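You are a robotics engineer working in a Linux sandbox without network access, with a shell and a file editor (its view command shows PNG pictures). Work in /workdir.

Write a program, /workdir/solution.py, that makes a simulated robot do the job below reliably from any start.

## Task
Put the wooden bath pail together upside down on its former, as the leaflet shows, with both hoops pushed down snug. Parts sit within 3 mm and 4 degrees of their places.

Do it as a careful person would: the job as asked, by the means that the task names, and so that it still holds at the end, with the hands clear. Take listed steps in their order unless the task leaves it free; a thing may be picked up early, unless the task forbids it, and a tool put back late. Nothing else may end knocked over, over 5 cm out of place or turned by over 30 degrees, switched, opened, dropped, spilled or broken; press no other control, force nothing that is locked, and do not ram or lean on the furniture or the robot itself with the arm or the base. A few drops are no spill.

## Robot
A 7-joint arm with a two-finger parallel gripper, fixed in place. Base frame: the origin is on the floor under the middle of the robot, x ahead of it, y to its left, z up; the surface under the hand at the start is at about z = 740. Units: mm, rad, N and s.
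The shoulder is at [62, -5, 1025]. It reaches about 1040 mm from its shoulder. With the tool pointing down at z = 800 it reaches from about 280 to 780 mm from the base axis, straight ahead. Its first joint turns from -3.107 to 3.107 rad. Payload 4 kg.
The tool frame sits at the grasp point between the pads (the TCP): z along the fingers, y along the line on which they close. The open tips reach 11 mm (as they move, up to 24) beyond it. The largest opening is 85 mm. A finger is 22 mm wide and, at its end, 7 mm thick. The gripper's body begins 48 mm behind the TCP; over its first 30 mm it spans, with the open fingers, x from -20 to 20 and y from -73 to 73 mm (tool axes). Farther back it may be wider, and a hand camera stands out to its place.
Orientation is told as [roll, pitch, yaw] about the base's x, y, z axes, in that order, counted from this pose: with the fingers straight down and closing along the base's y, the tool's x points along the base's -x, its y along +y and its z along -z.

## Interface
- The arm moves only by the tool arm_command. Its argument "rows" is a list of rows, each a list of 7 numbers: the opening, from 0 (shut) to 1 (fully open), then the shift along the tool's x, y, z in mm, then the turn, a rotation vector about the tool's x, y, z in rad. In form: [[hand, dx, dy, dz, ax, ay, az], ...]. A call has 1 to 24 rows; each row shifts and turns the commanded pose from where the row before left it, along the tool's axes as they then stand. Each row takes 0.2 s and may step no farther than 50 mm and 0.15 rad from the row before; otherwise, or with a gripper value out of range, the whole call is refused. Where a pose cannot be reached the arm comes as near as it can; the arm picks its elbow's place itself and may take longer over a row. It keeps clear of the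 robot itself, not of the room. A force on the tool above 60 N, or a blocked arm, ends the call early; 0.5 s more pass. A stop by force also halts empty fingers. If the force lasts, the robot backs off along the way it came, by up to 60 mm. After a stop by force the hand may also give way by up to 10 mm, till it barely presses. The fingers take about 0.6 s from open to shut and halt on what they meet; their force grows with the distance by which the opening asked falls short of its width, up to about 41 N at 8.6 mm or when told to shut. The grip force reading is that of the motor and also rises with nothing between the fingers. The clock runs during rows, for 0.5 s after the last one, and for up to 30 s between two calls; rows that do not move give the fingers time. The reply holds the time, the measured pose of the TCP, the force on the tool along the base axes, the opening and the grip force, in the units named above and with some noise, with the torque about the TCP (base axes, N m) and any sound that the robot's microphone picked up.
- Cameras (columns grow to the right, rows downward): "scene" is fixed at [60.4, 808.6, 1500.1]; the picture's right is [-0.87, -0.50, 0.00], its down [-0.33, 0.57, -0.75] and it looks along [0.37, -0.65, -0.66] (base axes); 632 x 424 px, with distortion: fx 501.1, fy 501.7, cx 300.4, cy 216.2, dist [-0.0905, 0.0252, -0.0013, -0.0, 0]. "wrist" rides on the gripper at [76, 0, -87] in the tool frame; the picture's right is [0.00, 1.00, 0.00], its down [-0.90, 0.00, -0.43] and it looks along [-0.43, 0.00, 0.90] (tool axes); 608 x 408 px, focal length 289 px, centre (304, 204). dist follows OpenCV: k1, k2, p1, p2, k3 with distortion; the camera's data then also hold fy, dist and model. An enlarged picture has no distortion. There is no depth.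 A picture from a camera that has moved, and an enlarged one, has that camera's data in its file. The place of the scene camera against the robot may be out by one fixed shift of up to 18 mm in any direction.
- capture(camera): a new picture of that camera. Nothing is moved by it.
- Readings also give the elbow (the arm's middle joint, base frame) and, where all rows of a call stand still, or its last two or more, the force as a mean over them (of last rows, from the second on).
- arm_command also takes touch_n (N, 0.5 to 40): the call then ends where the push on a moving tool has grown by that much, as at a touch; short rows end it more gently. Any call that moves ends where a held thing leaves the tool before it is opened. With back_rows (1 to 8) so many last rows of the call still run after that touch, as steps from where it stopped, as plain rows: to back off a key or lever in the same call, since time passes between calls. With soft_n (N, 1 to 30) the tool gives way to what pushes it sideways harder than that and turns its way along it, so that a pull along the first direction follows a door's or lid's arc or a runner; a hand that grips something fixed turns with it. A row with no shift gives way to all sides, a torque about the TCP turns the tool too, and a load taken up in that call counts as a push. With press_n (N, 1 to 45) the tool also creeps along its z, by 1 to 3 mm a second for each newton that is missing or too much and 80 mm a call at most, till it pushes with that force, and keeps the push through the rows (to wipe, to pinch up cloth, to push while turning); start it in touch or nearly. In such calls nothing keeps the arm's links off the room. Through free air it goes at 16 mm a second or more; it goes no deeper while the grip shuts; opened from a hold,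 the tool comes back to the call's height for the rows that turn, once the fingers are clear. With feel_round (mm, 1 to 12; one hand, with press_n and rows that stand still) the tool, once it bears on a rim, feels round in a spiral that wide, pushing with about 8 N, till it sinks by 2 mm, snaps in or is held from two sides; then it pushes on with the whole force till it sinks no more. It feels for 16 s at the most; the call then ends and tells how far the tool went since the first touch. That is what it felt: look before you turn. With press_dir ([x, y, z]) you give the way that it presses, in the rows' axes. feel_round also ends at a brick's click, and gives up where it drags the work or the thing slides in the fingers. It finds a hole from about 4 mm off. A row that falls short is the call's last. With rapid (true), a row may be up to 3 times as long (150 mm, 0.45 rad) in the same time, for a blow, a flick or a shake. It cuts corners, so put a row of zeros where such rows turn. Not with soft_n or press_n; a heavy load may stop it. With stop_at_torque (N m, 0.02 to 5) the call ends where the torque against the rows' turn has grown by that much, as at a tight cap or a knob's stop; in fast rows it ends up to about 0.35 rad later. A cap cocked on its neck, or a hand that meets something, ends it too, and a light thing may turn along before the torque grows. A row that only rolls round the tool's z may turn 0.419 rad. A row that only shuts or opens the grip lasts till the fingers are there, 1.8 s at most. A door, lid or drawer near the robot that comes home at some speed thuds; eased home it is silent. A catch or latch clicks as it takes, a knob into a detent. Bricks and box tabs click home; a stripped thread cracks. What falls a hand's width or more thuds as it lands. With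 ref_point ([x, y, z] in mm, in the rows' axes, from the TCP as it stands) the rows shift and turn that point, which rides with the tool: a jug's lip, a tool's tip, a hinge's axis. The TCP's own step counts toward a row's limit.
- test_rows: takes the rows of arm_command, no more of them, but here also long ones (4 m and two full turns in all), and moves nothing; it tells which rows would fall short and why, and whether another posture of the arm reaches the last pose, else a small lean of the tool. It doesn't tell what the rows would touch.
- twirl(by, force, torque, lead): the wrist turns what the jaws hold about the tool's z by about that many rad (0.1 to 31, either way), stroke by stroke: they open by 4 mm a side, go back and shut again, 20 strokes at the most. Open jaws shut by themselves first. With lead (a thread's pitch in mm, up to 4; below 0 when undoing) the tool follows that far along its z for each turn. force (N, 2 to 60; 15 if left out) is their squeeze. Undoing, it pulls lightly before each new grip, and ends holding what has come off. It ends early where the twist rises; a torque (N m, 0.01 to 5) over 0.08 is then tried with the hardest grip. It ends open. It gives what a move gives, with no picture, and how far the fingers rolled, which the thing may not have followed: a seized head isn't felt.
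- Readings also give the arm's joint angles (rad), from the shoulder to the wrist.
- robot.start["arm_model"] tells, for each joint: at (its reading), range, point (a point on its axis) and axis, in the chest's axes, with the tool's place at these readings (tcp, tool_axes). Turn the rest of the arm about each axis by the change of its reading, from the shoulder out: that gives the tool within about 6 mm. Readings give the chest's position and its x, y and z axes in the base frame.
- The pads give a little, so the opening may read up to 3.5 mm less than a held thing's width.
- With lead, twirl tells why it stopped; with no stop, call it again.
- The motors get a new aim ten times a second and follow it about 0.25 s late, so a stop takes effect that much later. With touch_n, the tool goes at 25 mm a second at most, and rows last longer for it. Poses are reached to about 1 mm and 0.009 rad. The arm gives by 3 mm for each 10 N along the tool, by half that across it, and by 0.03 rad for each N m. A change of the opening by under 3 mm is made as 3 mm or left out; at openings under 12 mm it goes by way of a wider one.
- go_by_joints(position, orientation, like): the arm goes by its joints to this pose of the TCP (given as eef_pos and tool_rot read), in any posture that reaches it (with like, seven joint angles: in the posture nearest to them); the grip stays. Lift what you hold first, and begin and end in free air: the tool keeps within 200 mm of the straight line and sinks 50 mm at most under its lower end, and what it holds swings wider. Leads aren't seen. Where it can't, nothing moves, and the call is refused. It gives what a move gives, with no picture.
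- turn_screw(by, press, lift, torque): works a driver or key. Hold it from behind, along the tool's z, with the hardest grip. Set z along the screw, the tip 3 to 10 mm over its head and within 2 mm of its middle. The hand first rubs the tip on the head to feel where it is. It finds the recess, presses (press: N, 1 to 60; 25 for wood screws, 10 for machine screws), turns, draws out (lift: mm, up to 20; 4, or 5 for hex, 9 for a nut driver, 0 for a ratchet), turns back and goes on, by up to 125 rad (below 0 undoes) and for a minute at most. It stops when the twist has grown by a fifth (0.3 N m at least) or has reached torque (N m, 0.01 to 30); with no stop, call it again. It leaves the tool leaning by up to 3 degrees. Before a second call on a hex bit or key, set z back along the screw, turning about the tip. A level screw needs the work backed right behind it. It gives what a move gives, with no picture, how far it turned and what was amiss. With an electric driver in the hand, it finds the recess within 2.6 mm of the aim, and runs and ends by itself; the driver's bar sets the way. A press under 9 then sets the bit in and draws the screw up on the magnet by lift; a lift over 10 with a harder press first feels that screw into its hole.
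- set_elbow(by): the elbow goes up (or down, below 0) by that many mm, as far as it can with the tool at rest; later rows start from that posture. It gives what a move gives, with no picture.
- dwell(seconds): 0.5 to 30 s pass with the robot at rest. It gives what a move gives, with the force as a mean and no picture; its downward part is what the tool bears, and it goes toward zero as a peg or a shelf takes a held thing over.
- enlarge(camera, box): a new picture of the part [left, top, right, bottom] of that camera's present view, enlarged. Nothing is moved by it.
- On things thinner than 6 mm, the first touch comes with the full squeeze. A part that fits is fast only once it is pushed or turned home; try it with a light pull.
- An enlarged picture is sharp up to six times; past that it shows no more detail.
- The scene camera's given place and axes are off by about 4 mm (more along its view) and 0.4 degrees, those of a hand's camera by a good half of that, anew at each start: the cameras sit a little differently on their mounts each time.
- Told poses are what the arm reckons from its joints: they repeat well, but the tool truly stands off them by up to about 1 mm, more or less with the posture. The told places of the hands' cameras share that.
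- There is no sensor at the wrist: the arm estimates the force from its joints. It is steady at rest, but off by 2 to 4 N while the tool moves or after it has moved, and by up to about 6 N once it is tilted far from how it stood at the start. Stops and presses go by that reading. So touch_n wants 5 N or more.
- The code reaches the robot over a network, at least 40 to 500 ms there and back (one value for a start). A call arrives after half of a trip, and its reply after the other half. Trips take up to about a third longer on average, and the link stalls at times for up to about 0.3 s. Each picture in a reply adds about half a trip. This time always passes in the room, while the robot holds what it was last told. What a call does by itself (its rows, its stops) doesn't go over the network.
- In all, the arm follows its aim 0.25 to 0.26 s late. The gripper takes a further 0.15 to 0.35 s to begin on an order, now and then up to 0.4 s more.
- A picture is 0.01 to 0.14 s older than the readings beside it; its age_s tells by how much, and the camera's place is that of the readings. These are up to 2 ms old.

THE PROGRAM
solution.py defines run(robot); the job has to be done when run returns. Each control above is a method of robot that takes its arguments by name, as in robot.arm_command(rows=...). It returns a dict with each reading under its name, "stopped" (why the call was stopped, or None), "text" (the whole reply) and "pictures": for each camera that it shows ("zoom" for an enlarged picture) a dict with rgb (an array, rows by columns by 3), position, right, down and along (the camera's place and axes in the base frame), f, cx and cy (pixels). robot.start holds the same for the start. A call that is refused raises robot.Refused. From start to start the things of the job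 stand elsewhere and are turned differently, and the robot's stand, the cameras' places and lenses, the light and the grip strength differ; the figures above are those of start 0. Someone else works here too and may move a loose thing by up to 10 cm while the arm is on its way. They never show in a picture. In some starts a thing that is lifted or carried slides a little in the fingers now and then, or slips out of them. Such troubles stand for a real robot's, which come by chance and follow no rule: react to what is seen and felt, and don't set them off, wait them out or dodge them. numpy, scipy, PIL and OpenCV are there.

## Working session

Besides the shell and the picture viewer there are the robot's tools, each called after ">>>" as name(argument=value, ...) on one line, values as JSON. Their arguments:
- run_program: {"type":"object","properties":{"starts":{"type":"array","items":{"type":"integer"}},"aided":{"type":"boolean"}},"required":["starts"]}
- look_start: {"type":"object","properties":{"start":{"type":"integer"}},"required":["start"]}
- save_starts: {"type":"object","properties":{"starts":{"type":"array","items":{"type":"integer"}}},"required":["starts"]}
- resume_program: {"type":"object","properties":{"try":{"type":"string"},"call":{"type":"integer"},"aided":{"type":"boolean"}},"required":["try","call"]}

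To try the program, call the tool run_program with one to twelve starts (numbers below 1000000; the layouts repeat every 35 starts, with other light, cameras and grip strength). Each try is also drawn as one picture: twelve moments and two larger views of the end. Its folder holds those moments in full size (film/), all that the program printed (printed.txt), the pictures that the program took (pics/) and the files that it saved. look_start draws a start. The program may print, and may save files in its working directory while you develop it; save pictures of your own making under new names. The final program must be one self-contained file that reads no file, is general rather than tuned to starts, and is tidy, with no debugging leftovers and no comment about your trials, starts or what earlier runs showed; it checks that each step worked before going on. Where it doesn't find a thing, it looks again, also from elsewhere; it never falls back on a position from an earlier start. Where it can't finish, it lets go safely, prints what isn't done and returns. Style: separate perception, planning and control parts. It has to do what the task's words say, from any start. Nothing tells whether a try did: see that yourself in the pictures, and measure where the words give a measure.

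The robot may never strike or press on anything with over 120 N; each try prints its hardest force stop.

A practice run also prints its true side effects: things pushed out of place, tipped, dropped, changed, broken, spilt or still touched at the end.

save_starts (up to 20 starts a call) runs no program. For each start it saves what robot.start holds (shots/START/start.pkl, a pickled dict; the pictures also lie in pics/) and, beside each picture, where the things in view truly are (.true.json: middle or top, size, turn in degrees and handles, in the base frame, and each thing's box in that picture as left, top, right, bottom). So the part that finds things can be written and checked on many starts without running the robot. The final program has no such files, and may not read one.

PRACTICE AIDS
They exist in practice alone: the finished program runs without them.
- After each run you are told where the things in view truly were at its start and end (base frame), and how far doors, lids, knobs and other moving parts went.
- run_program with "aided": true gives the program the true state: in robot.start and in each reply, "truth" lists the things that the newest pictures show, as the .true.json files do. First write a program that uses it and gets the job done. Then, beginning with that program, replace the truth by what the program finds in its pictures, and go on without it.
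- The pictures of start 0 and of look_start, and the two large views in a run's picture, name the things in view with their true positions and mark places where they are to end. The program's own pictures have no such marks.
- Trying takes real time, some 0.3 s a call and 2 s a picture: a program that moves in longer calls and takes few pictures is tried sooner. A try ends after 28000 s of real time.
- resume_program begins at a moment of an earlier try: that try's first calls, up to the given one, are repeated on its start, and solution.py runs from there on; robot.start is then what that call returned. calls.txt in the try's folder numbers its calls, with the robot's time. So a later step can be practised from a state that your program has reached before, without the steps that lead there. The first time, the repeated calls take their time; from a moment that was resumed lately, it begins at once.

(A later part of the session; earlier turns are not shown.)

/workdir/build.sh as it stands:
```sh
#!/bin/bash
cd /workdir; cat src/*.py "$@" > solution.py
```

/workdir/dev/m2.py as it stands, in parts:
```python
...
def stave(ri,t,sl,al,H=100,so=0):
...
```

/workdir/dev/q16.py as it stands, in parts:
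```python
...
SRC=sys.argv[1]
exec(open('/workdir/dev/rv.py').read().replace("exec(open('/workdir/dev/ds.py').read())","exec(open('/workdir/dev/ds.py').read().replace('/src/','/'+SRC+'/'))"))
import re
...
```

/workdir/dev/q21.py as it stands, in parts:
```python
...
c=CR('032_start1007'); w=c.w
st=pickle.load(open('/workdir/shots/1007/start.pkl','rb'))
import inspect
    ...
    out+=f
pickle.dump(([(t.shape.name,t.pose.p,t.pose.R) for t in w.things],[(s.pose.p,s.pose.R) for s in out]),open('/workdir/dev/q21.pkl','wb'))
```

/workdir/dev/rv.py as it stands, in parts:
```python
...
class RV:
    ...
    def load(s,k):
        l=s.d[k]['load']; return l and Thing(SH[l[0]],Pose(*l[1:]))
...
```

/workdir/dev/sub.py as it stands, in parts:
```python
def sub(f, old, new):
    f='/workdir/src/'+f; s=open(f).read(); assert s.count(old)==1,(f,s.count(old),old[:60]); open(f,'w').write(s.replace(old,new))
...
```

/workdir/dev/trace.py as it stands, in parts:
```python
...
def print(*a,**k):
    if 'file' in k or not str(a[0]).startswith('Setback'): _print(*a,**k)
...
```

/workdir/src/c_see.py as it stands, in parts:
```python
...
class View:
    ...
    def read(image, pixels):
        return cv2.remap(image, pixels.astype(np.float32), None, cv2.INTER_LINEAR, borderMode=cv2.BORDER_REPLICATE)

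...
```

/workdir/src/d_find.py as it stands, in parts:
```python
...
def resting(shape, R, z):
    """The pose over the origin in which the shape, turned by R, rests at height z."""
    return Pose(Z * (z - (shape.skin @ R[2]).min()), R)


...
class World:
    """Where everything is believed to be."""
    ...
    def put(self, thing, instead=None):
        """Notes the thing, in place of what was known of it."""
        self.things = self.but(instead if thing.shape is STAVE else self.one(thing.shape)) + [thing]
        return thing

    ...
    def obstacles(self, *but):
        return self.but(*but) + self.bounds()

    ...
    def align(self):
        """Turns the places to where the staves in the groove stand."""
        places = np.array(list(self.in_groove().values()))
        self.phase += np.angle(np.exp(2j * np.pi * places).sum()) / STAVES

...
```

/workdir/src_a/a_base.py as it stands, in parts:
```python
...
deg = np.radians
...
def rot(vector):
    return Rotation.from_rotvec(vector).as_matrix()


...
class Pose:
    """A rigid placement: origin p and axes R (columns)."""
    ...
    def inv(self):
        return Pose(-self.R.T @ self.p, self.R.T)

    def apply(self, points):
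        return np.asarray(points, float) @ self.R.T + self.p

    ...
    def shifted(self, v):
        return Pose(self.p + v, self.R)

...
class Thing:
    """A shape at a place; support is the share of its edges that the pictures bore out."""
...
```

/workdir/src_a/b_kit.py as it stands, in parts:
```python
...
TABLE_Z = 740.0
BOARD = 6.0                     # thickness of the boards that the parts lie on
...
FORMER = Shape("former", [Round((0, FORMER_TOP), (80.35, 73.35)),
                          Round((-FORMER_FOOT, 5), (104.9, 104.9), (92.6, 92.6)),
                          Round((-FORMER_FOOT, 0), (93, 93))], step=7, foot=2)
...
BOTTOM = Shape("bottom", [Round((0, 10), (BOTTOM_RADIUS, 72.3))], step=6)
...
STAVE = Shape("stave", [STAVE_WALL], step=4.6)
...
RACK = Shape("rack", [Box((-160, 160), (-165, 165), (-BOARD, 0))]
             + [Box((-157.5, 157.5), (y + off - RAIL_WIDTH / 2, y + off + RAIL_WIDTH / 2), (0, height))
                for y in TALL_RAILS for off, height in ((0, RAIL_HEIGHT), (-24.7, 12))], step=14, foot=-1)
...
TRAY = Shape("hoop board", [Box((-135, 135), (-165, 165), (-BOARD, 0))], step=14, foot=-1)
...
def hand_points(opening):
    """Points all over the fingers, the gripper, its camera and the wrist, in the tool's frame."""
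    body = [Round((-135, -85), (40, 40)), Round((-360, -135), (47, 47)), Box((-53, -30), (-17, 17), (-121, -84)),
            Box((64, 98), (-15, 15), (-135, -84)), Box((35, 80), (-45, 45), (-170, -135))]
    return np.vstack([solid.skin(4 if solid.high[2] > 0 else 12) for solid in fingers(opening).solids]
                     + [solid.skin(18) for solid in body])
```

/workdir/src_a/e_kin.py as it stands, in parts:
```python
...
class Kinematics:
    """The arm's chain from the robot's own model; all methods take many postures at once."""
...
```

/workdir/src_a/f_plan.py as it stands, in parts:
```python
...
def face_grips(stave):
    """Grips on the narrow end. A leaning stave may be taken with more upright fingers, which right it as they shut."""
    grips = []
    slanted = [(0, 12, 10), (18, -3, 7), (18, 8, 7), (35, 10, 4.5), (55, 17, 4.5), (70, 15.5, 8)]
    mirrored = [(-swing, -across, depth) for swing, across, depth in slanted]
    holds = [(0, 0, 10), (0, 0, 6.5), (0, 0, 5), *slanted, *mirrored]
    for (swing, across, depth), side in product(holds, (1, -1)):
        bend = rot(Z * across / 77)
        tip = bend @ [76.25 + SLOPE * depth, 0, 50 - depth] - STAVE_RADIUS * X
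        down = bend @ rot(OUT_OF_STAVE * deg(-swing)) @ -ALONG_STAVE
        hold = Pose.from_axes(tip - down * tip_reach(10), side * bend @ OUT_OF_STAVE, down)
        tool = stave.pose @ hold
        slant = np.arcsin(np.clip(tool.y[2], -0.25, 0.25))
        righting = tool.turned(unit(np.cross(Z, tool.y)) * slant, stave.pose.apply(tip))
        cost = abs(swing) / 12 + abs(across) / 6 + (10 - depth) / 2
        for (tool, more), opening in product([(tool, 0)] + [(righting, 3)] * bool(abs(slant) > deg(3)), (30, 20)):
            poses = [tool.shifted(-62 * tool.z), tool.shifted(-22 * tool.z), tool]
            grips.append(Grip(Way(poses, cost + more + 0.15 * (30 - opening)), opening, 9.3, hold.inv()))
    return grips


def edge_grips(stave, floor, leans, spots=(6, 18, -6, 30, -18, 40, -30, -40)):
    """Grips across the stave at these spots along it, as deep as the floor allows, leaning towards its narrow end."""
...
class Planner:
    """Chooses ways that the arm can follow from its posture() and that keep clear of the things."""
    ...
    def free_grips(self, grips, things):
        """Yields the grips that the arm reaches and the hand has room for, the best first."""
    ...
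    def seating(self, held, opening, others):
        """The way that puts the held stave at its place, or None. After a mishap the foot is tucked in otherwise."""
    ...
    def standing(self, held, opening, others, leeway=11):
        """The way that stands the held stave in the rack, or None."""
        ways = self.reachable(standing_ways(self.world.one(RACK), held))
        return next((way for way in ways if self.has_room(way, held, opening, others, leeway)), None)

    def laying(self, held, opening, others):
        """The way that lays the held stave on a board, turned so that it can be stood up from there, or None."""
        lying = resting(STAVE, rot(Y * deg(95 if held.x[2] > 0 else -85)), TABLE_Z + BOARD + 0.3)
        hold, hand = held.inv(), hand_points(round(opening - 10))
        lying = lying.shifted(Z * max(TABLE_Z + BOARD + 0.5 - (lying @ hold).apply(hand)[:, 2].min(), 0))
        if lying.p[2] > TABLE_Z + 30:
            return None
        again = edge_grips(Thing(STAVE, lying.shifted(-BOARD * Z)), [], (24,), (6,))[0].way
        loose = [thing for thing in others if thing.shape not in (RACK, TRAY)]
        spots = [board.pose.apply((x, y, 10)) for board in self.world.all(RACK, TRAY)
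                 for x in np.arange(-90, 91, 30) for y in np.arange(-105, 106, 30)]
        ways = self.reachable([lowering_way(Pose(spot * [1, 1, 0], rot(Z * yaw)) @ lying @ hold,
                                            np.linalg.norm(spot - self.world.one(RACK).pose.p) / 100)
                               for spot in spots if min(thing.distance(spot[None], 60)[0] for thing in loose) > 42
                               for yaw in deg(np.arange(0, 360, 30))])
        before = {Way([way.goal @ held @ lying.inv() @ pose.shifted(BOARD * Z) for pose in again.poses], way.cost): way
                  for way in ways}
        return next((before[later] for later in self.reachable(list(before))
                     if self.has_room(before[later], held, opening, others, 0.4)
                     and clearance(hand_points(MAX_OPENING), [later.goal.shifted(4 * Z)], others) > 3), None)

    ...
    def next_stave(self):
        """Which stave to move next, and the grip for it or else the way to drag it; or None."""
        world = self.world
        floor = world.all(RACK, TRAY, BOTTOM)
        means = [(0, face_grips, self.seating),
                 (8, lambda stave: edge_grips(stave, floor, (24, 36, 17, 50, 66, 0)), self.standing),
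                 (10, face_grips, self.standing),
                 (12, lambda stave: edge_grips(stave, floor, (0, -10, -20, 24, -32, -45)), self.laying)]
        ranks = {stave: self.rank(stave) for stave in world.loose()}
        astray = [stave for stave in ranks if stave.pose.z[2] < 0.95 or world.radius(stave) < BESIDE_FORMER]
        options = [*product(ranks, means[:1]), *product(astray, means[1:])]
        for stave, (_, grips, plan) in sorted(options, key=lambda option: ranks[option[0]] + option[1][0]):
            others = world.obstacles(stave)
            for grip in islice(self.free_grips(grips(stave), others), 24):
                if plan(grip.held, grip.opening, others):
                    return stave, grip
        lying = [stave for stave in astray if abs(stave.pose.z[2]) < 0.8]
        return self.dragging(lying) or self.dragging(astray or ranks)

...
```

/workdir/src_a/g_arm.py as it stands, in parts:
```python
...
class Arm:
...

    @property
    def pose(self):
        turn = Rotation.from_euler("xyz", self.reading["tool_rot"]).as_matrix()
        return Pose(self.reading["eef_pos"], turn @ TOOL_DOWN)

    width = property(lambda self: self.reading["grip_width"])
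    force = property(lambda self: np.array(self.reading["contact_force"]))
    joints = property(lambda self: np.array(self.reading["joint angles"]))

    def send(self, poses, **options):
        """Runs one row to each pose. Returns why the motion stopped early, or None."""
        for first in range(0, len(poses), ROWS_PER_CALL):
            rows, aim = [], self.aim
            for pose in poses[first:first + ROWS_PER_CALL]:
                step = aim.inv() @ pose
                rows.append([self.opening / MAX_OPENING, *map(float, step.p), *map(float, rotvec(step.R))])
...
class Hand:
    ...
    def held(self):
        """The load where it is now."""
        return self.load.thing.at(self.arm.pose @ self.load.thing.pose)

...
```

```bash
cd /workdir && cat src/c_see.py src/d_find.py
```

```text
# =============================================================================================
# Perception: pictures
# =============================================================================================

class Camera:
    """The wrist camera: where it is told to sit on the tool, and by how much it truly sits otherwise."""

    def __init__(self, picture, tool):
        self.told = tool.inv() @ self.told_pose(picture)
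        self.error = Pose()
        self.focal, self.centre = picture["f"], np.array([picture["cx"], picture["cy"]])
        self.size = np.array(picture["rgb"].shape[1::-1])
        self.board_hue = None       # as this camera shows it in this light; pale wood is yellower

    @staticmethod
    def told_pose(picture):
        return Pose.from_axes(picture["position"], picture["down"], picture["along"])

    @property
    def sight(self):
        """The line, in the tool's axes, to the middle of what the fingers leave free of the picture."""
        return self.told.R @ unit([0, -0.12, 1])

    def aimed(self, R, target, distance):
        """The tool pose with these axes that has the target on that line."""
        return Pose(target - R @ (self.told.p + distance * self.sight), R)

    def box_around(self, points, tool):
        """The part of the picture to enlarge so as to see these points."""
        local = (tool @ self.told @ self.error).local(points)
        pixels = local[:, :2] / np.maximum(local[:, 2:], 20) * self.focal + self.centre
        low, high = np.clip([pixels.min(0) - 8, pixels.max(0) + 8], 0, self.size)
        half = self.size / 2 * np.clip(((high - low) / self.size).max(), 0.2, 1)
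        middle = np.clip((low + high) / 2, half, self.size - half)
        return [int(round(edge)) for edge in (*(middle - half), *(middle + half))]


class View:
    """One picture of the wrist camera, with the place from which it was taken."""

    def __init__(self, picture, camera, opening):
        self.camera, self.told, self.opening = camera, Camera.told_pose(picture), opening
        self.focal, self.centre = picture["f"], np.array([picture["cx"], picture["cy"]]) - 0.5
        self.colour = picture["rgb"].astype(np.float32)
        self.size = np.array(self.colour.shape[1::-1])
        self.tool = self.told @ camera.told.inv()
        self.fingers = Thing(fingers(round(opening)), self.tool)
        self.load = []          # what the fingers held, where it hides other things

    pose = property(lambda self: self.told @ self.camera.error)

    def project(self, points):
        local = self.pose.local(points)
        return local[..., :2] / np.maximum(local[..., 2:], 1) * self.focal + self.centre

    def frames(self, points, border=4):
        pixels = self.project(points)
        return ((pixels > border) & (pixels < self.size - 1 - border)).all(-1)

    @staticmethod
    def read(image, pixels):
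        return cv2.remap(image, pixels.astype(np.float32), None, cv2.INTER_LINEAR, borderMode=cv2.BORDER_REPLICATE)

    def open_part(self, things):
        """1 for the pixels that look past the fingers, their load and these things."""
        mask = np.ones(self.colour.shape[:2], np.float32)
        bodies = [self.tool.apply(list(product(*zip(box.low - 1.5, box.high + 1.5))))
                  for box in self.fingers.shape.solids]
        for points in bodies + [thing.pose.apply(thing.shape.skin) for thing in (*self.load, *things)]:
            cv2.fillConvexPoly(mask, cv2.convexHull(np.clip(self.project(points), -1e4, 1e4).astype(np.int32)), 0)
        mask[[0, -1]] = mask[:, [0, -1]] = 0
        return mask

    @cached_property
    def channels(self):
        return np.moveaxis(cv2.GaussianBlur(self.colour, (0, 0), 0.8) + 3, 2, 0)

    @property
    def hue(self):
        """Of each reddish pixel, in degrees, less what comes of its brightness."""
        red, green, blue = self.channels
        return 60 * (green - blue + 1) / (np.maximum(red - blue, 0) + 1) - 0.04 * green

    def likeness(self, material):
        """From 0 to 1, how much each pixel looks like an edge, copper, dark wood, pale wood or lit pale wood."""
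        red, green, blue = self.channels
        if material == "edge":
            return cv2.GaussianBlur(np.minimum(np.hypot(*np.gradient(green + blue)) / 25, 1), (0, 0), 1.2)
        warmth = np.log(red / green)
        if material in ("copper", "dark"):
            return np.interp(warmth, (0.45, 0.85) if material == "copper" else (0.08, 0.22), (0, 1)).astype(np.float32)
        likeness = np.interp(warmth, (0.16, 0.26), (1, 0)) * np.interp(green, (125, 180), (0, 1))
        if material == "pale":
            yellow = np.interp(self.hue - self.camera.board_hue, (2.5, 5.3), (0, 1))
            yellow *= np.interp(green, (40, 70), (0, 1))
            likeness = np.maximum(likeness, cv2.morphologyEx(yellow, cv2.MORPH_OPEN, np.ones((3, 3), np.uint8)))
        return (likeness * np.interp(warmth, (-0.08, -0.02), (0, 1))).astype(np.float32)

    def material(self, material, things=()):
        """Two layers: the likeness of what is seen past the fingers and the things, and 1 for those pixels."""
        mask = self.open_part(things)
        return np.dstack([self.likeness(material) * mask, mask])

    @cached_property
    def pale_wood(self):
        return self.material("pale")

    def visible_edges(self, thing, others):
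        """Which of the thing's edge points can be seen, and are not run together with another edge."""
        edges = thing.shape.edges
        points = thing.pose.apply(edges[:, 0])
        sight = unit(thing.pose.local(self.pose.p) - edges[:, 0])
        facing = np.sort(np.einsum("nij,nj->ni", edges[:, 2:], sight), 1)
        seen = self.frames(points) & (facing[:, 1] > 0.1) & (np.abs(np.sum(edges[:, 1] * sight, 1)) < 0.97)
        seen &= (facing[:, 0] < 0.03) | (facing[:, 0] > 0.12)
        for other in (self.fingers, thing, *self.load, *others):
            if seen.any():
                seen[seen] = ~other.hides(points[seen], self.pose.p)
        return seen

    def find_edges(self, points, tangents, reach):
        """Looks across each edge point for the edge in the picture, up to about reach mm away.

        Returns how far it lies, in mm; the direction in space along which that is measured;
        how clear the edge is, from 0 to 1; and the pixels per mm."""
        pose = self.pose
        local = pose.local(points)
        pixels, scale = self.project(points), self.focal / local[:, 2]
        along = unit(self.project(points + 0.1 * tangents) - pixels)
        across = along[:, ::-1] * [1, -1]
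        width = np.clip(reach * scale, 1.2, 40)[:, None]
        count = int(2 * (1.6 * width.max() + 3))
        steps = np.arange(-count, count + 1) * 0.5
        line = pixels[:, None] + across[:, None] * steps[:, None]
        profile = sum(self.read(self.colour, line + k * along[:, None]) for k in (-1.6, 0, 1.6)) / 3
        slope = 2 * np.sqrt((gaussian_filter1d(profile, 1.7, 1, order=1) ** 2).mean(2))
        before, peak, after = slope[:, :-2], slope[:, 1:-1], slope[:, 2:]
        clearness = np.where((peak >= before) & (peak > after), peak ** 2 / (peak ** 2 + 7.0 ** 2), 0)
        merit = clearness * peak ** 0.3 * np.exp(-0.5 * (steps[1:-1] / width) ** 2)
        best = np.arange(len(points)), merit.argmax(1)
        bend = np.minimum(before[best] - 2 * peak[best] + after[best], -1e-6)
        offset = steps[1:-1][best[1]] + 0.25 * np.clip((before[best] - after[best]) / bend, -2, 2)
        way = np.column_stack([across, -np.sum(across * local[:, :2], 1) / local[:, 2]]) @ pose.R.T
        return offset / scale, way, clearness[best], scale


# =============================================================================================
# Perception: fitting known shapes to the edges in pictures
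# =============================================================================================

FREE = (30, 30, 30, 0.5, 0.5, 0.5)          # how far a guess may be off: mm along and rad about three axes
FREE_ROUND = (30, 30, 30, 0.3, 0.3, 1e-5)
ON_TOP = (30, 30, 0.05, 1e-5, 1e-5, 0.5)
ON_TOP_ROUND = (30, 30, 0.05, 1e-5, 1e-5, 1e-5)
FAR, NEAR = (7, 5, 3.5, 2.5, 1.5, 1, 0.7), (2.5, 1.5, 1, 0.7)       # mm within which edges are sought, turn by turn


def fit(guess, views, slack=FREE, reaches=FAR, others=(), axes=np.eye(3), calibrate=False):
    """The thing moved to where its edges meet those in the views. slack is counted along the axes
    (columns); others may hide parts of it. With calibrate, the camera's error is fitted as well."""
    thing, camera = guess.at(guess.pose), views[0].camera
    edges = guess.shape.edges
    frame = np.kron(np.eye(2), axes)
    stiffness = np.zeros((12, 12))
    stiffness[:6, :6] = frame / np.square(slack) @ frame.T
    stiffness[6:, 6:] = np.diag(1 / np.square([2.5, 2.5, 3.5, 0.004, 0.004, 0.004]) if calibrate else np.full(6, 1e14))
    for turn, reach in enumerate(reaches):
        if turn in (0, len(reaches) // 2):
            seen = [view.visible_edges(thing, others) for view in views]
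        rows = []
        for view, shown in zip(views, seen):
            if shown.any():
                points = thing.pose.apply(edges[shown, 0])
                offset, way, clearness, scale = view.find_edges(points, edges[shown, 1] @ thing.pose.R.T, reach)
                eye = view.pose
                rows.append(np.column_stack([way, np.cross(points - thing.pose.p, way), -way @ eye.R,
                                             -np.cross(points - eye.p, way) @ eye.R, offset, clearness, scale]))
        if sum(map(len, rows)) < 12:
            return Thing(guess.shape, guess.pose, 0.0)
        rows = np.vstack(rows)
        J, (offset, clearness, scale) = rows[:, :12], rows[:, 12:].T
        moved = np.r_[thing.pose.p - guess.pose.p, rotvec(thing.pose.R @ guess.pose.R.T),
                      calibrate * camera.error.p, calibrate * rotvec(camera.error.R)]
        noise, step = np.hypot(0.3, 0.35 / scale), np.zeros(12)
        for spread in (0.8 * reach, 0.5 * reach, 0.3 * reach, 0.3 * reach):
            weight = 0.15 * clearness / noise ** 2 / (1 + ((offset - J @ step) / np.maximum(noise, spread)) ** 2) ** 1.5
            step = np.linalg.solve((J.T * weight) @ J + stiffness, (J.T * weight) @ offset - stiffness @ moved)
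        thing.pose = thing.pose.turned(step[3:6]).shifted(step[:3])
        if calibrate:
            camera.error = camera.error @ Pose(step[6:9], rot(step[9:]))
    counts = np.where(at_joints(thing, others), 0.25, 1)
    thing.support = float(np.average(clearness * np.exp(-0.5 * ((offset - J @ step) / (1.4 * noise)) ** 2),
                                     weights=np.concatenate([counts[shown] for shown in seen])))
    return thing


def at_joints(thing, others):
    """Which of the thing's edge points lie against an upright stave; a tight joint hardly shows."""
    points = thing.pose.apply(thing.shape.edges[:, 0])
    touching = np.zeros(len(points), bool)
    for other in others:
        if other.shape is thing.shape is STAVE and other.pose.z[2] > 0.99:
            touching |= other.distance(points, 3.0) < 2
    return touching


def best_of(things):
    return max(things, key=lambda thing: thing.support)


def polish(thing, views, slack=FREE, others=(), tries=6):
    """Shakes a fit out of wrong pairings of edges by fitting again from places close by."""
    chance = np.random.default_rng(0)
    for _ in range(tries):
        shift, turn = np.split(chance.normal(size=6) * np.minimum(slack, [1.6] * 3 + [0.025] * 3), 2)
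        thing = best_of([thing, fit(thing.at(thing.pose.turned(turn).shifted(shift)), views, slack, NEAR, others)])
    return thing


# =============================================================================================
# Perception: finding things
# =============================================================================================

# The support from which a fit is believed.
SURE_STAVE, LIKELY_STAVE, SURE_ROUND, SURE_FORMER, SURE_BOARD = 0.53, 0.36, 0.45, 0.3, 0.2
SURE_HELD = {STAVE: 0.45, BOTTOM: 0.45, THIN_HOOP: 0.3, BROAD_HOOP: 0.3}


class Search:
    """Slides outlines of things over a part of the table, where views show a material outside known things."""

    def __init__(self, views, material, middle, half, step, known=()):
        self.step, self.levels = step, {}
        self.ticks = [m + step * np.arange(-int(h / step), int(h / step) + 1)
                      for m, h in zip(middle, np.broadcast_to(half, 2))]
        self.images = [(view, view.material(material, known)) for view in views]

    def level(self, z, margin):
        """The material's likeness at this height, as the mean of the views."""
        z = 3 * round(z / 3)
        if (z, margin) not in self.levels:
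            x, y = (t[0] + self.step * np.arange(-margin, len(t) + margin) for t in self.ticks)
            grid = np.stack(np.meshgrid(x, y, [z], indexing="ij"), -1)[:, :, 0]
            total = sum(view.read(image, view.project(grid)) for view, image in self.images)
            self.levels[z, margin] = total[..., 0] / (total[..., 1] + 0.25)
        return self.levels[z, margin]

    def run(self, shape, poses, count, apart, inset=3.5, outset=3.5):
        """Guesses of where the shape stands in one of the poses, shifted level; the likeliest first."""
        margin = int((np.linalg.norm(np.abs(shape.bounds).max(0)) + outset) / self.step) + 1
        size = [len(t) for t in self.ticks]
        best, which = np.full(size, -1.0, np.float32), np.zeros(size, int)
        for index, pose in enumerate(poses):
            upward = shape.edges[:, 2:] @ pose.R[2] > 0.45
            outline = np.flatnonzero(upward.sum(1) == 1)
            outline = outline[::len(outline) // (30 if len(poses) > 200 else 120) + 1]
            outward = np.where(upward[outline, :1], shape.edges[outline, 3], shape.edges[outline, 2])
            score = np.zeros(size, np.float32)
            for offset, tally in ((-inset, np.add), (outset, np.subtract)):
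                for x, y, z in pose.apply(shape.edges[outline, 0] + offset * outward):
                    i, j = margin + round(x / self.step), margin + round(y / self.step)
                    tally(score, self.level(z, margin)[i:i + size[0], j:j + size[1]], out=score)
            score /= len(outline)
            which[score > best] = index
            np.maximum(best, score, out=best)
        guesses = []
        while len(guesses) < count and best.max() > 0.05:
            i, j = np.unravel_index(best.argmax(), size)
            x, y = self.ticks[0][i], self.ticks[1][j]
            guesses.append(Thing(shape, poses[which[i, j]].shifted([x, y, 0]), float(best[i, j])))
            best[np.hypot(self.ticks[0][:, None] - x, self.ticks[1] - y) < apart] = -1
        return guesses


def resting(shape, R, z):
    """The pose over the origin in which the shape, turned by R, rests at height z."""
    return Pose(Z * (z - (shape.skin @ R[2]).min()), R)


def overlap(one, other):
< truncated lines 283-344 >
...evel = [Pose(Z * z) for z in (floor, rest, top)]
    aslant = ([Pose(Z * (top - 84 * np.sin(tilt)), rot(axis * tilt)) for tilt in deg([8, 15, 23]) for axis in axes]
              + [resting(shape, rot(axis * tilt), floor) for tilt in deg([8, 18, 30, 42, 54, 64, 73]) for axis in axes])
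    found = Thing(shape, Pose())
    for poses, apart in ((level, 30), (level, 8), (aslant, 8), (aslant, 30)):
        for guess in search.run(shape, poses, 4, apart, *((1.2, 9) if hoop else (5, 5))):
            found = best_of([found, fit_round(guess, views, others)])
        if found.support > SURE_ROUND:
            break
    return found


def find_on_pail(shape, views, former):
    """A hoop round the staves, from the line where copper gives way to wood in views from the side."""
    around, z = heading(deg(np.arange(0, 360, 10))), np.arange(-20, 160, 0.25)
    wall = former.pose.p + around[:, None] * (PAIL_RADIUS - SLOPE * z)[:, None] + z[:, None] * Z
    copper, weight = np.zeros((2, *wall.shape[:2]))
    for view in views:
        facing = np.clip(np.sum(unit(view.pose.p - wall) * around[:, None], -1) - 0.25, 0, 1)
        facing *= view.read(view.open_part(()), view.project(wall))
        copper += facing * view.read(view.likeness("copper"), view.project(wall))
        weight += facing
    edge = -15 * gaussian_filter1d(copper, 6, 1, order=1)
    height = shape.bounds[1][2]
    tops = HOOP_SEATS[shape] + height + np.arange(-12, 38, 0.25)
    tilts = np.array(list(product(np.arange(-0.24, 0.241, 0.008), repeat=2)))
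    lines = tops[:, None, None] - PAIL_RADIUS * tilts @ around[:, :2].T
    scores = edge[np.arange(len(around)), np.searchsorted(z, lines)].sum(2)
    top, tilt = np.unravel_index(scores.argmax(), scores.shape)
    pose = Pose.from_axes(former.pose.p + (tops[top] - height) * Z, Y, (*tilts[tilt], 1))
    return Thing(shape, pose, scores.max() / (weight[:, np.searchsorted(z, tops[top])].sum() + 0.5))


def stave_flips(stave):
    """The stave as it is, turned end for end, turned over, and both; each with the same upper outline."""
    turns = (0 * X, np.pi * OUT_OF_STAVE, np.pi * ALONG_STAVE, np.pi * Y)
    flips = [stave.pose @ Pose().turned(turn, [0.2, 0, 0]) for turn in turns]
    return [stave.at(pose) for pose in flips]


def paleness(points, views, others):
    """The share of the points at which the views show pale wood, as far as the others do not hide them."""
    tally = np.full(2, len(points) / 15)
    for view in views:
        hidden = np.any([other.hides(points, view.pose.p) for other in others], 0)
        tally += (view.read(view.pale_wood, view.project(points)[None])[0] * ~hidden[..., None]).sum(0)
    return tally[0] / tally[1]


def judged(stave, views, others):
    """The fitted stave, with less support where the views show no pale wood or it would stick in something.
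    One that stands on a board counts for more if its upper end is pale, as its faces may be in the shade."""
    pose = stave.pose
    weight = min(paleness(pose.apply(STAVE.core[::5]), views, others) / 0.55, 1)
    if abs(pose.z[2]) > 0.98 and abs(pose.p[2] - TABLE_Z - BOARD - 50) < 3:
        end = STAVE_WALL.place(np.array([(0.5, around, pose.z[2] > 0) for around in np.linspace(0.1, 0.9, 9)]))
        weight = max(weight, np.interp(paleness(pose.apply(end), views, others), (0.4, 0.75), (0, 1.15)))
    return Thing(STAVE, pose, stave.support * weight - 0.1 * max(depth_in(stave, others) - 1.2, 0))


def settle_stave(stave, views, others):
    """The best fit about the stave. It may be flipped, and one that is not upright may lie slid or rolled, too."""
    jolts = [(0, 0)] if stave.pose.z[2] > 0.95 else [(0, 0), (12, 0), (-12, 0), (0, 0.16), (0, -0.16)]
    best = Thing(STAVE, stave.pose)
    for _ in range(3):
        fits = [fit(flip.at(flip.pose @ Pose(along * Z, rot(roll * Z))), views, FREE, FAR[1:], others)
                for flip in stave_flips(best) for along, roll in jolts]
        seen = max(fits, key=lambda seen: judged(seen, views, others).support)
        before, best = best, best_of([best] + [judged(one, views, others)
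                                               for one in (seen, polish(seen, views, FREE, others, 3))])
        if best.support < before.support + 0.04 or best.support > 0.8:
            break
    return best


def stave_poses(leans, lifts, rolls=(0,), turn=360):
    """Poses of a stave over the origin, turned every way, at these lifts over a board."""
    return [resting(STAVE, rot(Z * deg(yaw)) @ rot(Y * deg(lean)) @ rot(Z * deg(roll)), TABLE_Z + BOARD + lift)
            for lean, lift, roll, yaw in product(leans, lifts, rolls, range(0, turn, 6))]


def guess_staves(views, material, middle, half, count, others):
    """Rough poses of staves that are not among the others: standing, leaning, lying flat or on a long edge."""
    search = Search(views, material, middle, half, 2.5, [thing for thing in others if thing.shape in (STAVE, BOTTOM)])
    more = min(count, 4) + 2
    upright = (search.run(STAVE, stave_poses([0], [0, 12]), count + 2, 20)
               + search.run(STAVE, stave_poses([-30, -20, -10, 15, 25, 35], [0]), more, 20))
    lying = (search.run(STAVE, stave_poses([95], [-6, 0, 6, 12, 21, 30], turn=180), more, 14)
             + search.run(STAVE, stave_poses([48, 60, 72, 84], [0, 8]), more, 14)
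             + search.run(STAVE, stave_poses([90], [0], [-90, -60, -35, 35, 60], 180), more, 14))
    return upright + [flip for guess in lying for flip in stave_flips(guess)]


def guess_on_former(views, world):
    """Rough poses of staves that stand in the groove, or lie on top of the former, pale on pale."""
    top = FORMER_FOOT + FORMER_TOP + 10 - BOARD
    search = Search(views, "edge", world.one(FORMER).pose.p[:2], 75, 2)
    lying = search.run(STAVE, stave_poses([85, 95], [top, top + 6, top + 10], turn=180), 8, 8, 0, 5)
    angles = world.phase + deg(np.arange(0, 360, 6))
    groove = [Thing(STAVE, world.on_former(STAVE_RADIUS, angle, 50)) for angle in angles]
    return ([guess for guess in groove if fits_in(guess, world.all(STAVE))]
            + [flip for guess in lying for flip in stave_flips(guess)])


def sift_staves(guesses, views, count, others, sure):
    """Up to count staves that the views bear out, fitted from the guesses."""
    fits, found, failures = [fit(guess, views, FREE, FAR, others) for guess in guesses], [], 0
    while len(found) < count and failures < 3:
        around = (*found, *others)
        fits = [stave for stave in fits if stave.support > 0.25 and depth_in(stave, around) < 6]
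        if not fits:
            break
        first = max(fits, key=lambda stave: judged(stave, views, around).support)
        fits.remove(first)
        stave = settle_stave(first, views, around)
        if stave.support > sure and fits_in(stave, around):
            found.append(stave)
            fits = [fit(other, views, FREE, NEAR, (stave, *around)) if 15 < other.pose.gap(stave.pose)[0] < 110
                    else other for other in fits]
        else:
            failures += 1
    return found


def find_staves(views, middle, half, count, others, guesses=(), sure=SURE_STAVE):
    """Up to count staves; each one that is found makes the search for the rest easier."""
    found = sift_staves(guesses, views, count, others, sure)
    for material in ("lit", "pale"):
        while len(found) < count:
            around, missing = (*found, *others), count - len(found)
            guesses = guess_staves(views, material, middle, half, missing, around)
            more = sift_staves(guesses, views, missing, around, sure)
            if not more:
                break
            found += more
    return found


def fit_shaken(stave, views, others):
    """The best fit of an upright stave that may have slid along its groove or rail, or come to lean a little."""
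    slides = [Pose().turned(Z * turn, -STAVE_RADIUS * X) for turn in deg([3, -3, 6, -6, 10, -10])]
    leans = [Pose().turned(Y * turn, -50 * Z) for turn in deg([3, -3, 6, -6])]
    return best_of(judged(fit(stave.at(stave.pose @ move), views, FREE, FAR[2:], others), views, others)
                   for move in slides + leans)


def find_again(stave, views, others):
    """The stave as new views show it, or None. It is believed to have moved only if that fits clearly better."""
    firm = judged(fit(stave, views, (1, 1, 0.5, 0.01, 0.01, 0.02), NEAR, others), views, others)
    free = judged(polish(fit(stave, views, FREE, FAR[2:], others), views, FREE, others, 2), views, others)
    upright = stave.pose.z[2] > 0.99
    if not upright or free.support < 0.7:
        free = best_of([free, fit_shaken(stave, views, others) if upright else settle_stave(free, views, others)])
    if free.support > max(firm.support + 0.06, SURE_STAVE) and fits_in(free, others):
        return free
    return firm if firm.support > (LIKELY_STAVE if upright else SURE_STAVE) else None


def find_board_again(board, views, others, far=False):
    """The board as new views show it, close to where it was or far off; it is believed to have moved only if
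    that fits clearly better."""
    firm = fit(board, views, (0.5, 0.5, *ON_TOP[2:5], 0.003), NEAR, others)
    if far:
        free = find_board(board.shape, views, board.pose.p[:2], 140, others)
        return free if free.support > max(firm.support + 0.06, SURE_BOARD) else board
    if firm.support > 0.45:
        return board
    free = best_of([fit(board.at(board.pose @ Pose((x, y, 0))), views, ON_TOP, FAR, others)
                    for x, y in product((-20, 0, 20), range(-24, 25, 8))])
    return free if free.support > max(firm.support + 0.1, 0.4) else board


def find_in_hand(held, view, others):
    """The held thing as the view shows it; it may have slid or turned between the pads, and a stave
    that is held by its edges may have rolled."""
    guess = Thing(HELD_STAVE if held.shape is STAVE else held.shape, held.pose)
    axes, pads = view.tool.R, view.tool.apply(17 * Z)
    firm = [fit(guess.at(held.pose.shifted(view.tool.z * out)),
                [view], (0.4, 0.3, 0.4 + out, 0.007, 0.007, 0.007), NEAR, others, axes) for out in (0, 2, 4)]
    by_edges = view.opening > 30
    widest = 100 if held.shape is BOTTOM else 32 if by_edges else 16
    rolled = [held.pose.turned(held.pose.z * roll) for roll in deg([0, 7, -7, 14, -14] if by_edges else [0])]
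    turned = [fit(guess.at(pose.turned(view.tool.y * turn, pads).shifted(view.tool.z * out)),
                  [view], (4, 0.6, 4, 0.03, 0.06, 0.02), FAR[2:], others, axes)
              for pose, turn, out in product(rolled, deg(np.arange(-widest, widest + 1, 4)), (0, 4))]

    def merit(seen):
        slide, turn = np.linalg.norm(seen.pose.apply(held.pose.local(pads)) - pads), seen.pose.gap(held.pose)[1]
        return (seen.support - 0.5 * min(turn, 0.25) - 0.12 * turn / deg(widest) - 0.012 * slide
                - 0.05 * (seen in turned))

    seen = max(firm + turned, key=merit)
    return Thing(held.shape, seen.pose, seen.support)


class World:
    """Where everything is believed to be."""

    def __init__(self):
        self.things = []
        self.phase = -np.pi / 2     # the bearing of the first stave's place from the former's middle

    def all(self, *shapes):
        return [thing for thing in self.things if thing.shape in shapes]

    def one(self, shape):
        return next(iter(self.all(shape)), None)

    def but(self, *things):
        return [thing for thing in self.things if thing not in things]

    def put(self, thing, instead=None):
        """Notes the thing, in place of what was known of it."""
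        self.things = self.but(instead if thing.shape is STAVE else self.one(thing.shape)) + [thing]
        return thing

    def forget(self, *things):
        self.things = self.but(*things)

    def obstacles(self, *but):
        return self.but(*but) + self.bounds()

    def bounds(self):
        """What hems in the room for the job."""
        return [COLUMN] + [Thing(BACKGROUND, former.pose) for former in self.all(FORMER)]

    def front(self):
        """The x at which the boards begin; the table's edge is just short of it."""
        return min(board.pose.apply(board.shape.skin)[:, 0].min() for board in self.all(RACK, TRAY))

    def off_centre(self, thing):
        return (thing.pose.p - self.one(FORMER).pose.p) * [1, 1, 0]

    def radius(self, thing):
        return np.linalg.norm(self.off_centre(thing))

    def height(self, thing):
        return thing.pose.p[2] - self.one(FORMER).pose.p[2]

    def on_former(self, radius, angle, height):
        return Pose(self.one(FORMER).pose.p + radius * heading(angle) + height * Z, rot(Z * angle))

    def shift_former(self, shift):
        """Notes that the former, with all that is on it, stands elsewhere."""
        for thing in [thing for thing in self.things if self.radius(thing) < 90]:
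            thing.pose = thing.pose.shifted(shift)

    def hooped(self):
        """Whether there is a hoop on the pail, in any way."""
        return any(self.radius(hoop) < 60 and self.height(hoop) > 0 for hoop in self.all(*HOOP_SEATS))

    def round_staves(self, hoop):
        """Whether the hoop's lower edge has gone past the staves' ends all round."""
        return self.radius(hoop) < 8 and self.height(hoop) + PAIL_RADIUS * angle_between(hoop.pose.z, Z) < 95

    def in_groove(self):
        """The staves that stand properly in the groove, with their bearings counted in places from the first."""
        places = {}
        for stave in self.all(STAVE):
            angle = bearing(self.off_centre(stave))
            off = self.on_former(STAVE_RADIUS, angle, 50).inv() @ stave.pose
            if abs(off.p[0]) < 3 and abs(off.p[2]) < 1.8 and off.z[2] > np.cos(deg(3)) and off.x[0] > np.cos(deg(6)):
                places[stave] = (angle - self.phase) / PITCH
        return places

    def align(self):
        """Turns the places to where the staves in the groove stand."""
        places = np.array(list(self.in_groove().values()))
        self.phase += np.angle(np.exp(2j * np.pi * places).sum()) / STAVES

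    def seated(self):
        """The staves that stand at their places, by the numbers of those."""
        return {round(place) % STAVES: stave for stave, place in self.in_groove().items()
                if abs(place - round(place)) < 0.1}

    def loose(self):
        seated = self.seated().values()
        return [stave for stave in self.all(STAVE) if stave not in seated]

    def next_place(self):
        """The place of the next stave; in a gap it lies midway between the neighbours."""
        seated = self.seated()
        number = min(set(range(STAVES)) - set(seated))
        beside = [seated.get((number + side) % STAVES) for side in (-1, 1)]
        if all(beside):
            return self.on_former(STAVE_RADIUS, bearing(sum(unit(self.off_centre(stave)) for stave in beside)), 50)
        return self.on_former(STAVE_RADIUS, self.phase + number * PITCH, 50)
```

```bash
cd /workdir && cat > /tmp/e.py <<'E'
exec(open('/workdir/dev/sub.py').read())
f='f_plan.py'
sub(f,'''    """Grips on the narrow end. A leaning stave may be taken with more upright fingers, which right it as they shut."""
    grips = []
    slanted = [(0, 12, 10), (18, -3, 7), (18, 8, 7), (35, 10, 4.5), (55, 17, 4.5), (70, 15.5, 8)]
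''','''    """Grips on the narrow end, or on a long edge that is on top. A leaning stave may be taken with more
    upright fingers, which right it as they shut."""
    grips = []
    slanted = [(0, 12, 10), (18, -3, 7), (18, 8, 7), (35, 10, 4.5), (55, 17, 4.5), (70, 15.5, 8)]
    slanted += [(90, 15, depth) for depth in (25, 50, 75) if abs(stave.pose.y[2]) > 0.5]
''')
sub(f,"abs(across) / 6 + (10 - depth) / 2","abs(across) / 6 + min(abs(10 - depth), 6) / 2")
sub(f,'''        """The way that lays the held stave on a board, turned so that it can be stood up from there, or None."""
        lying = resting(STAVE, rot(Y * deg(95 if held.x[2] > 0 else -85)), TABLE_Z + BOARD + 0.3)
        hold, hand = held.inv(), hand_points(round(opening - 10))
        lying = lying.shifted(Z * max(TABLE_Z + BOARD + 0.5 - (lying @ hold).apply(hand)[:, 2].min(), 0))
        if lying.p[2] > TABLE_Z + 30:
            return None
        again = edge_grips(Thing(STAVE, lying.shifted(-BOARD * Z)), [], (24,), (6,))[0].way
''','''        """The way that lays the held stave on a board, turned so that it can be stood up from there, or None.
        A long edge that the fingers hold stays raised till they let go."""
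        hold, hand = held.inv(), hand_points(round(opening - 10))
        flat = resting(STAVE, rot(Y * deg(95 if held.x[2] > 0 else -85)), TABLE_Z)
        lying = resting(STAVE, rot(X * deg(-45) * round((flat @ hold).z[1])) @ flat.R, TABLE_Z + BOARD + 0.3)
        lift = max(TABLE_Z + BOARD + 0.5 - (lying @ hold).apply(hand)[:, 2].min(), 0)
        if lift > 18:
            return None
        lying, again = lying.shifted(lift * Z), edge_grips(Thing(STAVE, flat), [], (24,), (6,))[0].way
''')
sub(f,'''(0, -10, -20, 24, -32, -45)), self.laying)]
''','''(0, -10, -20, 24, -32, -45)), self.laying),
                 (14, face_grips, self.laying)]
''')
E
cat dev/sub.py; python3 /tmp/e.py && cat > dev/q22.py <<'E'
exec(open('/workdir/dev/ds.py').read())
st=pickle.load(open('/workdir/shots/1007/start.pkl','rb')); kin=Kinematics(st)
T,S=pickle.load(open('/workdir/dev/q21.pkl','rb'))
names={s.name:s for s in (FORMER,RACK,TRAY,STAVE,BOTTOM)}
w=World(); w.things=[Thing(names[n],Pose(p,R)) for n,p,R in T]; w.align()
s=w.put(Thing(STAVE,Pose(*S[0])))
pl=Planner(kin,w,lambda:np.array(st['joint angles']))
others=w.obstacles(s)
fg=list(pl.free_grips(face_grips(s),others)); print('free',len(fg))
for x in fg[:12]:
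    t=time.time(); l=pl.laying(x.held,x.opening,others)
    print(x.held.p,x.held.x,x.opening, bool(pl.seating(x.held,x.opening,others)), bool(pl.standing(x.held,x.opening,others)), l and (l.goal.z,(l.goal@x.held).p,(l.goal@x.held).x),round(time.time()-t,1))
t=time.time(); c=pl.next_stave(); print(c[0] is s,type(c[1]),time.time()-t)
E
python3 dev/q22.py
```

```text
def sub(f, old, new):
    f='/workdir/src/'+f; s=open(f).read(); assert s.count(old)==1,(f,s.count(old),old[:60]); open(f,'w').write(s.replace(old,new))
def between(f, a, b, new):
    f='/workdir/src/'+f; s=open(f).read(); assert s.count(a)==1,(f,a); i=s.index(a); j=s.index(b,i+1); open(f,'w').write(s[:i]+new+s[j:])
free 12
[-24.85  -2.81  39.85] [-0.09  0.98  0.19] 30 False False (array([ 0.56,  0.02, -0.83]), array([672.32, 260.55, 767.09]), array([-0.7 ,  0.09, -0.7 ])) 0.4
[ 0.25 -2.81 39.85] [-0.09  0.98  0.19] 30 False False (array([ 0.56,  0.02, -0.83]), array([672.34, 230.55, 767.09]), array([-0.7 ,  0.09, -0.7 ])) 0.5
[25.34 -2.81 39.85] [-0.09  0.98  0.19] 30 False False (array([ 0.56,  0.02, -0.83]), array([672.34, 230.55, 767.09]), array([-0.7 ,  0.09, -0.7 ])) 0.4
[-25.34   2.81  39.85] [ 0.09 -0.98  0.19] 30 False False (array([ 0.29, -0.47, -0.83]), array([672.32, 260.55, 767.09]), array([-0.28,  0.65, -0.7 ])) 0.6
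[-0.25  2.81 39.85] [ 0.09 -0.98  0.19] 30 False False (array([ 0.29, -0.47, -0.83]), array([672.32, 260.55, 767.09]), array([-0.28,  0.65, -0.7 ])) 0.6
[24.85  2.81 39.85] [ 0.09 -0.98  0.19] 30 False False (array([ 0.29, -0.47, -0.83]), array([672.32, 260.55, 767.09]), array([-0.28,  0.65, -0.7 ])) 0.5
[-24.85  -2.81  39.85] [-0.09  0.98  0.19] 20 False False (array([ 0.56,  0.02, -0.83]), array([672.32, 260.55, 767.09]), array([-0.7 ,  0.09, -0.7 ])) 0.4
[ 0.25 -2.81 39.85] [-0.09  0.98  0.19] 20 False False (array([ 0.56,  0.02, -0.83]), array([672.34, 230.55, 767.09]), array([-0.7 ,  0.09, -0.7 ])) 0.4
[25.34 -2.81 39.85] [-0.09  0.98  0.19] 20 False False (array([ 0.56,  0.02, -0.83]), array([672.34, 230.55, 767.09]), array([-0.7 ,  0.09, -0.7 ])) 0.4
[-25.34   2.81  39.85] [ 0.09 -0.98  0.19] 20 False False (array([ 0.29, -0.47, -0.83]), array([672.32, 260.55, 767.09]), array([-0.28,  0.65, -0.7 ])) 0.6
[-0.25  2.81 39.85] [ 0.09 -0.98  0.19] 20 False False (array([ 0.29, -0.47, -0.83]), array([672.32, 260.55, 767.09]), array([-0.28,  0.65, -0.7 ])) 0.6
[24.85  2.81 39.85] [ 0.09 -0.98  0.19] 20 False False (array([ 0.29, -0.47, -0.83]), array([672.32, 260.55, 767.09]), array([-0.28,  0.65, -0.7 ])) 0.5
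True <class '__main__.Grip'> 2.789743661880493
```

```bash
cd /workdir && ./build.sh dev/trace.py && sed -n 378,386p runs/032_start1007/calls.txt | cut -c1-120; cat dev/trace.py | head -60; cat dev/tr.sh
```

```text
378 753.6 s arm_command
379 755.0 s arm_command
380 755.2 s enlarge
381 756.7 s arm_command
382 757.0 s enlarge
383 761.2 s arm_command
384 761.5 s enlarge
385 765.0 s arm_command
386 765.3 s enlarge


# ---- development trace
import pickle as _pk, time as _tm, traceback as _tb
_LOG=open('trace.txt','w'); _J=[None]; _TR=[[]]; _VIEWS=[]
np.set_printoptions(suppress=True,precision=1,linewidth=200)
def _log(*a):
    j=_J[0]; print(f"{j.arm.reading['t']:.0f}" if j else '',*a,file=_LOG,flush=True)
def _d(t):
    if t is None: return 'None'
    s=f"{t.shape.name}{t.pose.p} t{np.degrees(angle_between(t.pose.z,Z)):.1f} s{t.support:.2f}"
    if t.shape is STAVE and _J[0].world.one(FORMER) and _J[0].world.radius(t)<95: s+=f' r{_J[0].world.radius(t):.1f}'
    if t.shape is STAVE: s+=f" y{np.degrees(bearing(t.pose.x)):.0f}"+(' up' if t.pose.x[2]>0.3 else ' hollow' if t.pose.x[2]<-0.3 else '')
    key={'stave':'pail stave','thin hoop':'thin','broad hoop':'broad','bottom':'bottom','former':'former'}.get(t.shape.name)
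    c=t.pose.apply([0,0,{'thin hoop':6,'broad hoop':10,'bottom':5,'former':31}.get(t.shape.name,0)])
    T=[x for x in _TR[0] if key and key in x['name']]
    if T:
        x=min(T,key=lambda x:np.linalg.norm(c-x['centre'])); s+=f" |e{c-x['centre']} t{x['tilt']} y{x['yaw']:.0f}"
    return s
class _Robot:
    def __init__(s,r): s._r=r; s.start=r.start; s.Refused=r.Refused; s.n=0
    def __getattr__(s,k):
        f=getattr(s._r,k)
        def g(**kw):
            r=f(**kw); s.n+=1
            if r.get('truth') and r.get('pictures'): _TR[0]=r['truth']
            if r.get('stopped'): _log('  STOP',s.n,k,r['stopped'][:70],r['eef_pos'],r['contact_force'],r['grip_width'])
            if k in('set_elbow','go_by_joints'): _log('  ',k,_J[0].arm.joints.round(2).tolist(),'->',r['joint angles'])
            return r
        return g
def _wrap(cls,name,after=None,before=None):
    f=getattr(cls,name) if cls else globals()[name]
    def g(*a,**k):
        if before: before(*a,**k)
        r=f(*a,**k)
        if after: after(r,*a,**k)
        return r
    if cls: setattr(cls,name,g)
    else: globals()[name]=g
for _c,_ns in ((Job,'lay_bottom take_round set_stave_down drag centre_bottom move_stave search_staves lay_hoop push_hoop recover look_ring_over put_back'),(Watch,'survey review locate gauge overview check_boards')):
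    for _n in _ns.split(): _wrap(_c,_n,before=lambda j,*a,_n=_n,**k:_log('==',_n,'call',j.hand.robot.n,'pic',len(_VIEWS),f'cpu{_tm.process_time():.0f}'))
_wrap(Watch,'survey',after=lambda r,j:[_log('  board',_d(t)) for t in j.world.things[:3]])
_wrap(Watch,'check_former',before=lambda j,v:_log('  former',(lambda f,s:f'd{(s.pose.p-f.pose.p)[:2]} s{s.support:.2f}')(j.world.one(FORMER),fit(j.world.one(FORMER),v,(1.5,1.5,*ON_TOP_ROUND[2:]),FAR[2:],j.world.but(j.world.one(FORMER))))))
_wrap(Hand,'ease_to',after=lambda r,h,g,*a:_log('  ease',r,h.arm.pose.p-g.p,'F',h.arm.force))
_wrap(World,'put',after=lambda r,*a,**k:_log('  put',_d(r)))
_wrap(None,'find_staves',after=lambda r,*a,**k:[_log('  found',_d(t)) for t in r])
_wrap(None,'find_in_hand',after=lambda r,h,v,o:_log('  inhand',_d(r),'d',v.tool.R.T@(r.pose.p-h.pose.p),np.degrees(v.tool.R.T@rotvec(r.pose.R@h.pose.R.T))))
_wrap(Watch,'confirm',after=lambda r,j,t:_log('  confirm',_d(t.at(r@t.pose)),'d',(r@t.pose).p-t.pose.p))
_wrap(Hand,'take',before=lambda h,t,g,*a:_log('  take',f'open{g.opening} w{g.width:.1f} cost{g.way.cost:.1f} z',(100*g.way.goal.z).round(),'at',g.held.inv().p),after=lambda r,h,*a:_log('  holding',h.load.width,h.arm.width))
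_wrap(Setback,'__init__',before=lambda s,m:_log('  SETBACK',m))
_print=print
def print(*a,**k):
    if 'file' in k or not str(a[0]).startswith('Setback'): _print(*a,**k)
_wrap(Hand,'picture',after=lambda v,h,p:_VIEWS.append(dict(rgb=cv2.imencode('.png',v.colour.astype(np.uint8))[1],told=(v.told.p,v.told.R),f=v.focal,c=v.centre,w=h.arm.width,truth=_TR[0],
    cam=(h.camera.told.p,h.camera.told.R,h.camera.error.p,h.camera.error.R),load=h.load and (h.load.thing.shape.name,h.load.thing.pose.p,h.load.thing.pose.R),
    world=[(t.shape.name,t.pose.p,t.pose.R) for t in h.world.things],q=h.arm.joints)))
def run(robot):
    j=Job(_Robot(robot)); _J[0]=j
    try: j.run()
    except Exception: _log(_tb.format_exc()); print(_tb.format_exc()[-600:])
#!/bin/bash
# tr.sh run t0 t1 [width] : compact trace
awk -v a=$2 -v b=$3 '$1>=a && $1<=b' /workdir/runs/$1/trace.txt | grep -v "set_elbow\|  former d" | sed -E 's/ +/ /g; s/\[ /[/g; s/ \]/]/g; s/\. / /g; s/\.\]/]/g; s/ cpu[0-9]+//; s/stave\[/[/' | cut -c1-${4:-125}
```

>>> resume_program(try="032_start1007", call=384)

```text
start 1007: the program crashed; ended at 762 s after 0 calls; force stops 0; side effects: none; picture: runs/035_start1007/film.png
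truly, at the start (base frame, mm): pail former middle [671.0, -39.0, 789.0], turned -87.0 degrees; pail bottom middle [569.0, -288.0, 791.0], turned -88.0 degrees; pail stave middle [519.0, 386.0, 796.0], turned 180.0 degrees; pail stave middle [519.0, 323.0, 796.0], turned 180.0 degrees; pail stave middle [519.0, 260.0, 796.0], turned 180.0 degrees; pail stave middle [519.0, 197.0, 796.0], turned 180.0 degrees; pail stave middle [519.0, 134.0, 796.0], turned 180.0 degrees; pail stave middle [668.0, 310.0, 762.0], turned -168.0 degrees; pail stave middle [579.0, 323.0, 796.0], turned 180.0 degrees; pail stave middle [579.0, 260.0, 796.0], turned 180.0 degrees; pail stave middle [579.0, 197.0, 796.0], turned 180.0 degrees; pail stave middle [579.0, 134.0, 796.0], turned 180.0 degrees; thin copper hoop middle [765.0, 330.0, 752.0], turned -3.0 degrees; broad copper hoop middle [756.0, -386.0, 756.0], turned -169.0 degrees; hoop board middle [655.0, -330.0, 763.0], turned -88.0 degrees
truly, at the end (base frame, mm): pail former middle [671.0, -39.0, 789.0], turned -87.0 degrees; pail bottom middle [671.0, -38.0, 843.0], turned -68.0 degrees; pail stave middle [625.0, 25.0, 808.0], turned 126.0 degrees; pail stave middle [672.0, 40.0, 808.0], turned 91.0 degrees; pail stave middle [719.0, 26.0, 808.0], turned 55.0 degrees; pail stave middle [596.0, -15.0, 808.0], turned 163.0 degrees; pail stave middle [597.0, -65.0, 808.0], turned -161.0 degrees; pail stave middle [747.0, -15.0, 808.0], turned 19.0 degrees; pail stave middle [577.0, 116.0, 770.0], turned 175.0 degrees; pail stave middle [671.0, -118.0, 808.0], turned -90.0 degrees; thin copper hoop middle [768.0, 332.0, 752.0], turned -4.0 degrees; broad copper hoop middle [756.0, -386.0, 756.0], turned -169.0 degrees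; stave rack middle [656.0, 264.0, 758.0], turned -91.0 degrees
Traceback (most recent call last):
  File "solution.py", line 2302, in run
    j=Job(_Robot(robot)); _J[0]=j
  File "solution.py", line 2006, in __init__
    self.hand = Hand(robot, self.world)
                ~~~~^^^^^^^^^^^^^^^^^^^
  File "solution.py", line 1628, in __init__
    self.camera = Camera(robot.start["pictures"]["wrist"], self.arm.pose)
                         ~~~~~~~~~~~~~~~~~~~~~~~^^^^^^^^^
KeyError: 'wrist'
```

```bash
cd /workdir && grep -n capture runs/032_start1007/calls.txt | awk '$1+0>340 && $1+0<460' | head; ls dev/ | tr '\n' ' '; grep -ln "arm_model" dev/*.py
```

```text
b1.py b2.py boards.pkl c1.py c2.py c3.py c4.py cases.pkl colours.pkl cr.py d1.py drops.py ds.py e1.py e2.py e3.py e4.py e5.py e6.py e7.py e8.py geo0.py h0.py h1.py h2.py h3.py hand.pkl hh.py hoopviews14.pkl hues.pkl ih.py l1.py l2.py lf.py lf2.py lf3.py lib0.py m0.npy m1.py m2.py m3.py mk.py p1.py p2.py p3.py pics.py ps.py q1.py q10.py q11.py q12.py q13.py q14.pkl q14.py q15.py q16.py q16_src.pkl q16_src_a.pkl q16_src_v7.pkl q17.py q18.py q19.py q2.py q20.py q21.pkl q21.py q22.py q3.py q4.py q9.py r1.py r7.py r7b.py res0.py resume.py rl.py rv.py s1.py s2.py sets show.py slips.py sm.py st.py sub.py sup.py t1.py t10.py t11.py t12.py t13.py t14.py t15.py t2.py t3.py t4.py t5.py t6.py t7.py t8.py t9.py t_kin.py top.py tr.sh trace.py v1.py w10.pkl w15.pkl w18.pkl w19.pkl w20.pkl w21.pkl w25.pkl w26.pkl w27.pkl w29.pkl w3.pkl w33.pkl w5.pkl w9.pkl x0.py x1.py x2.py dev/res0.py
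```

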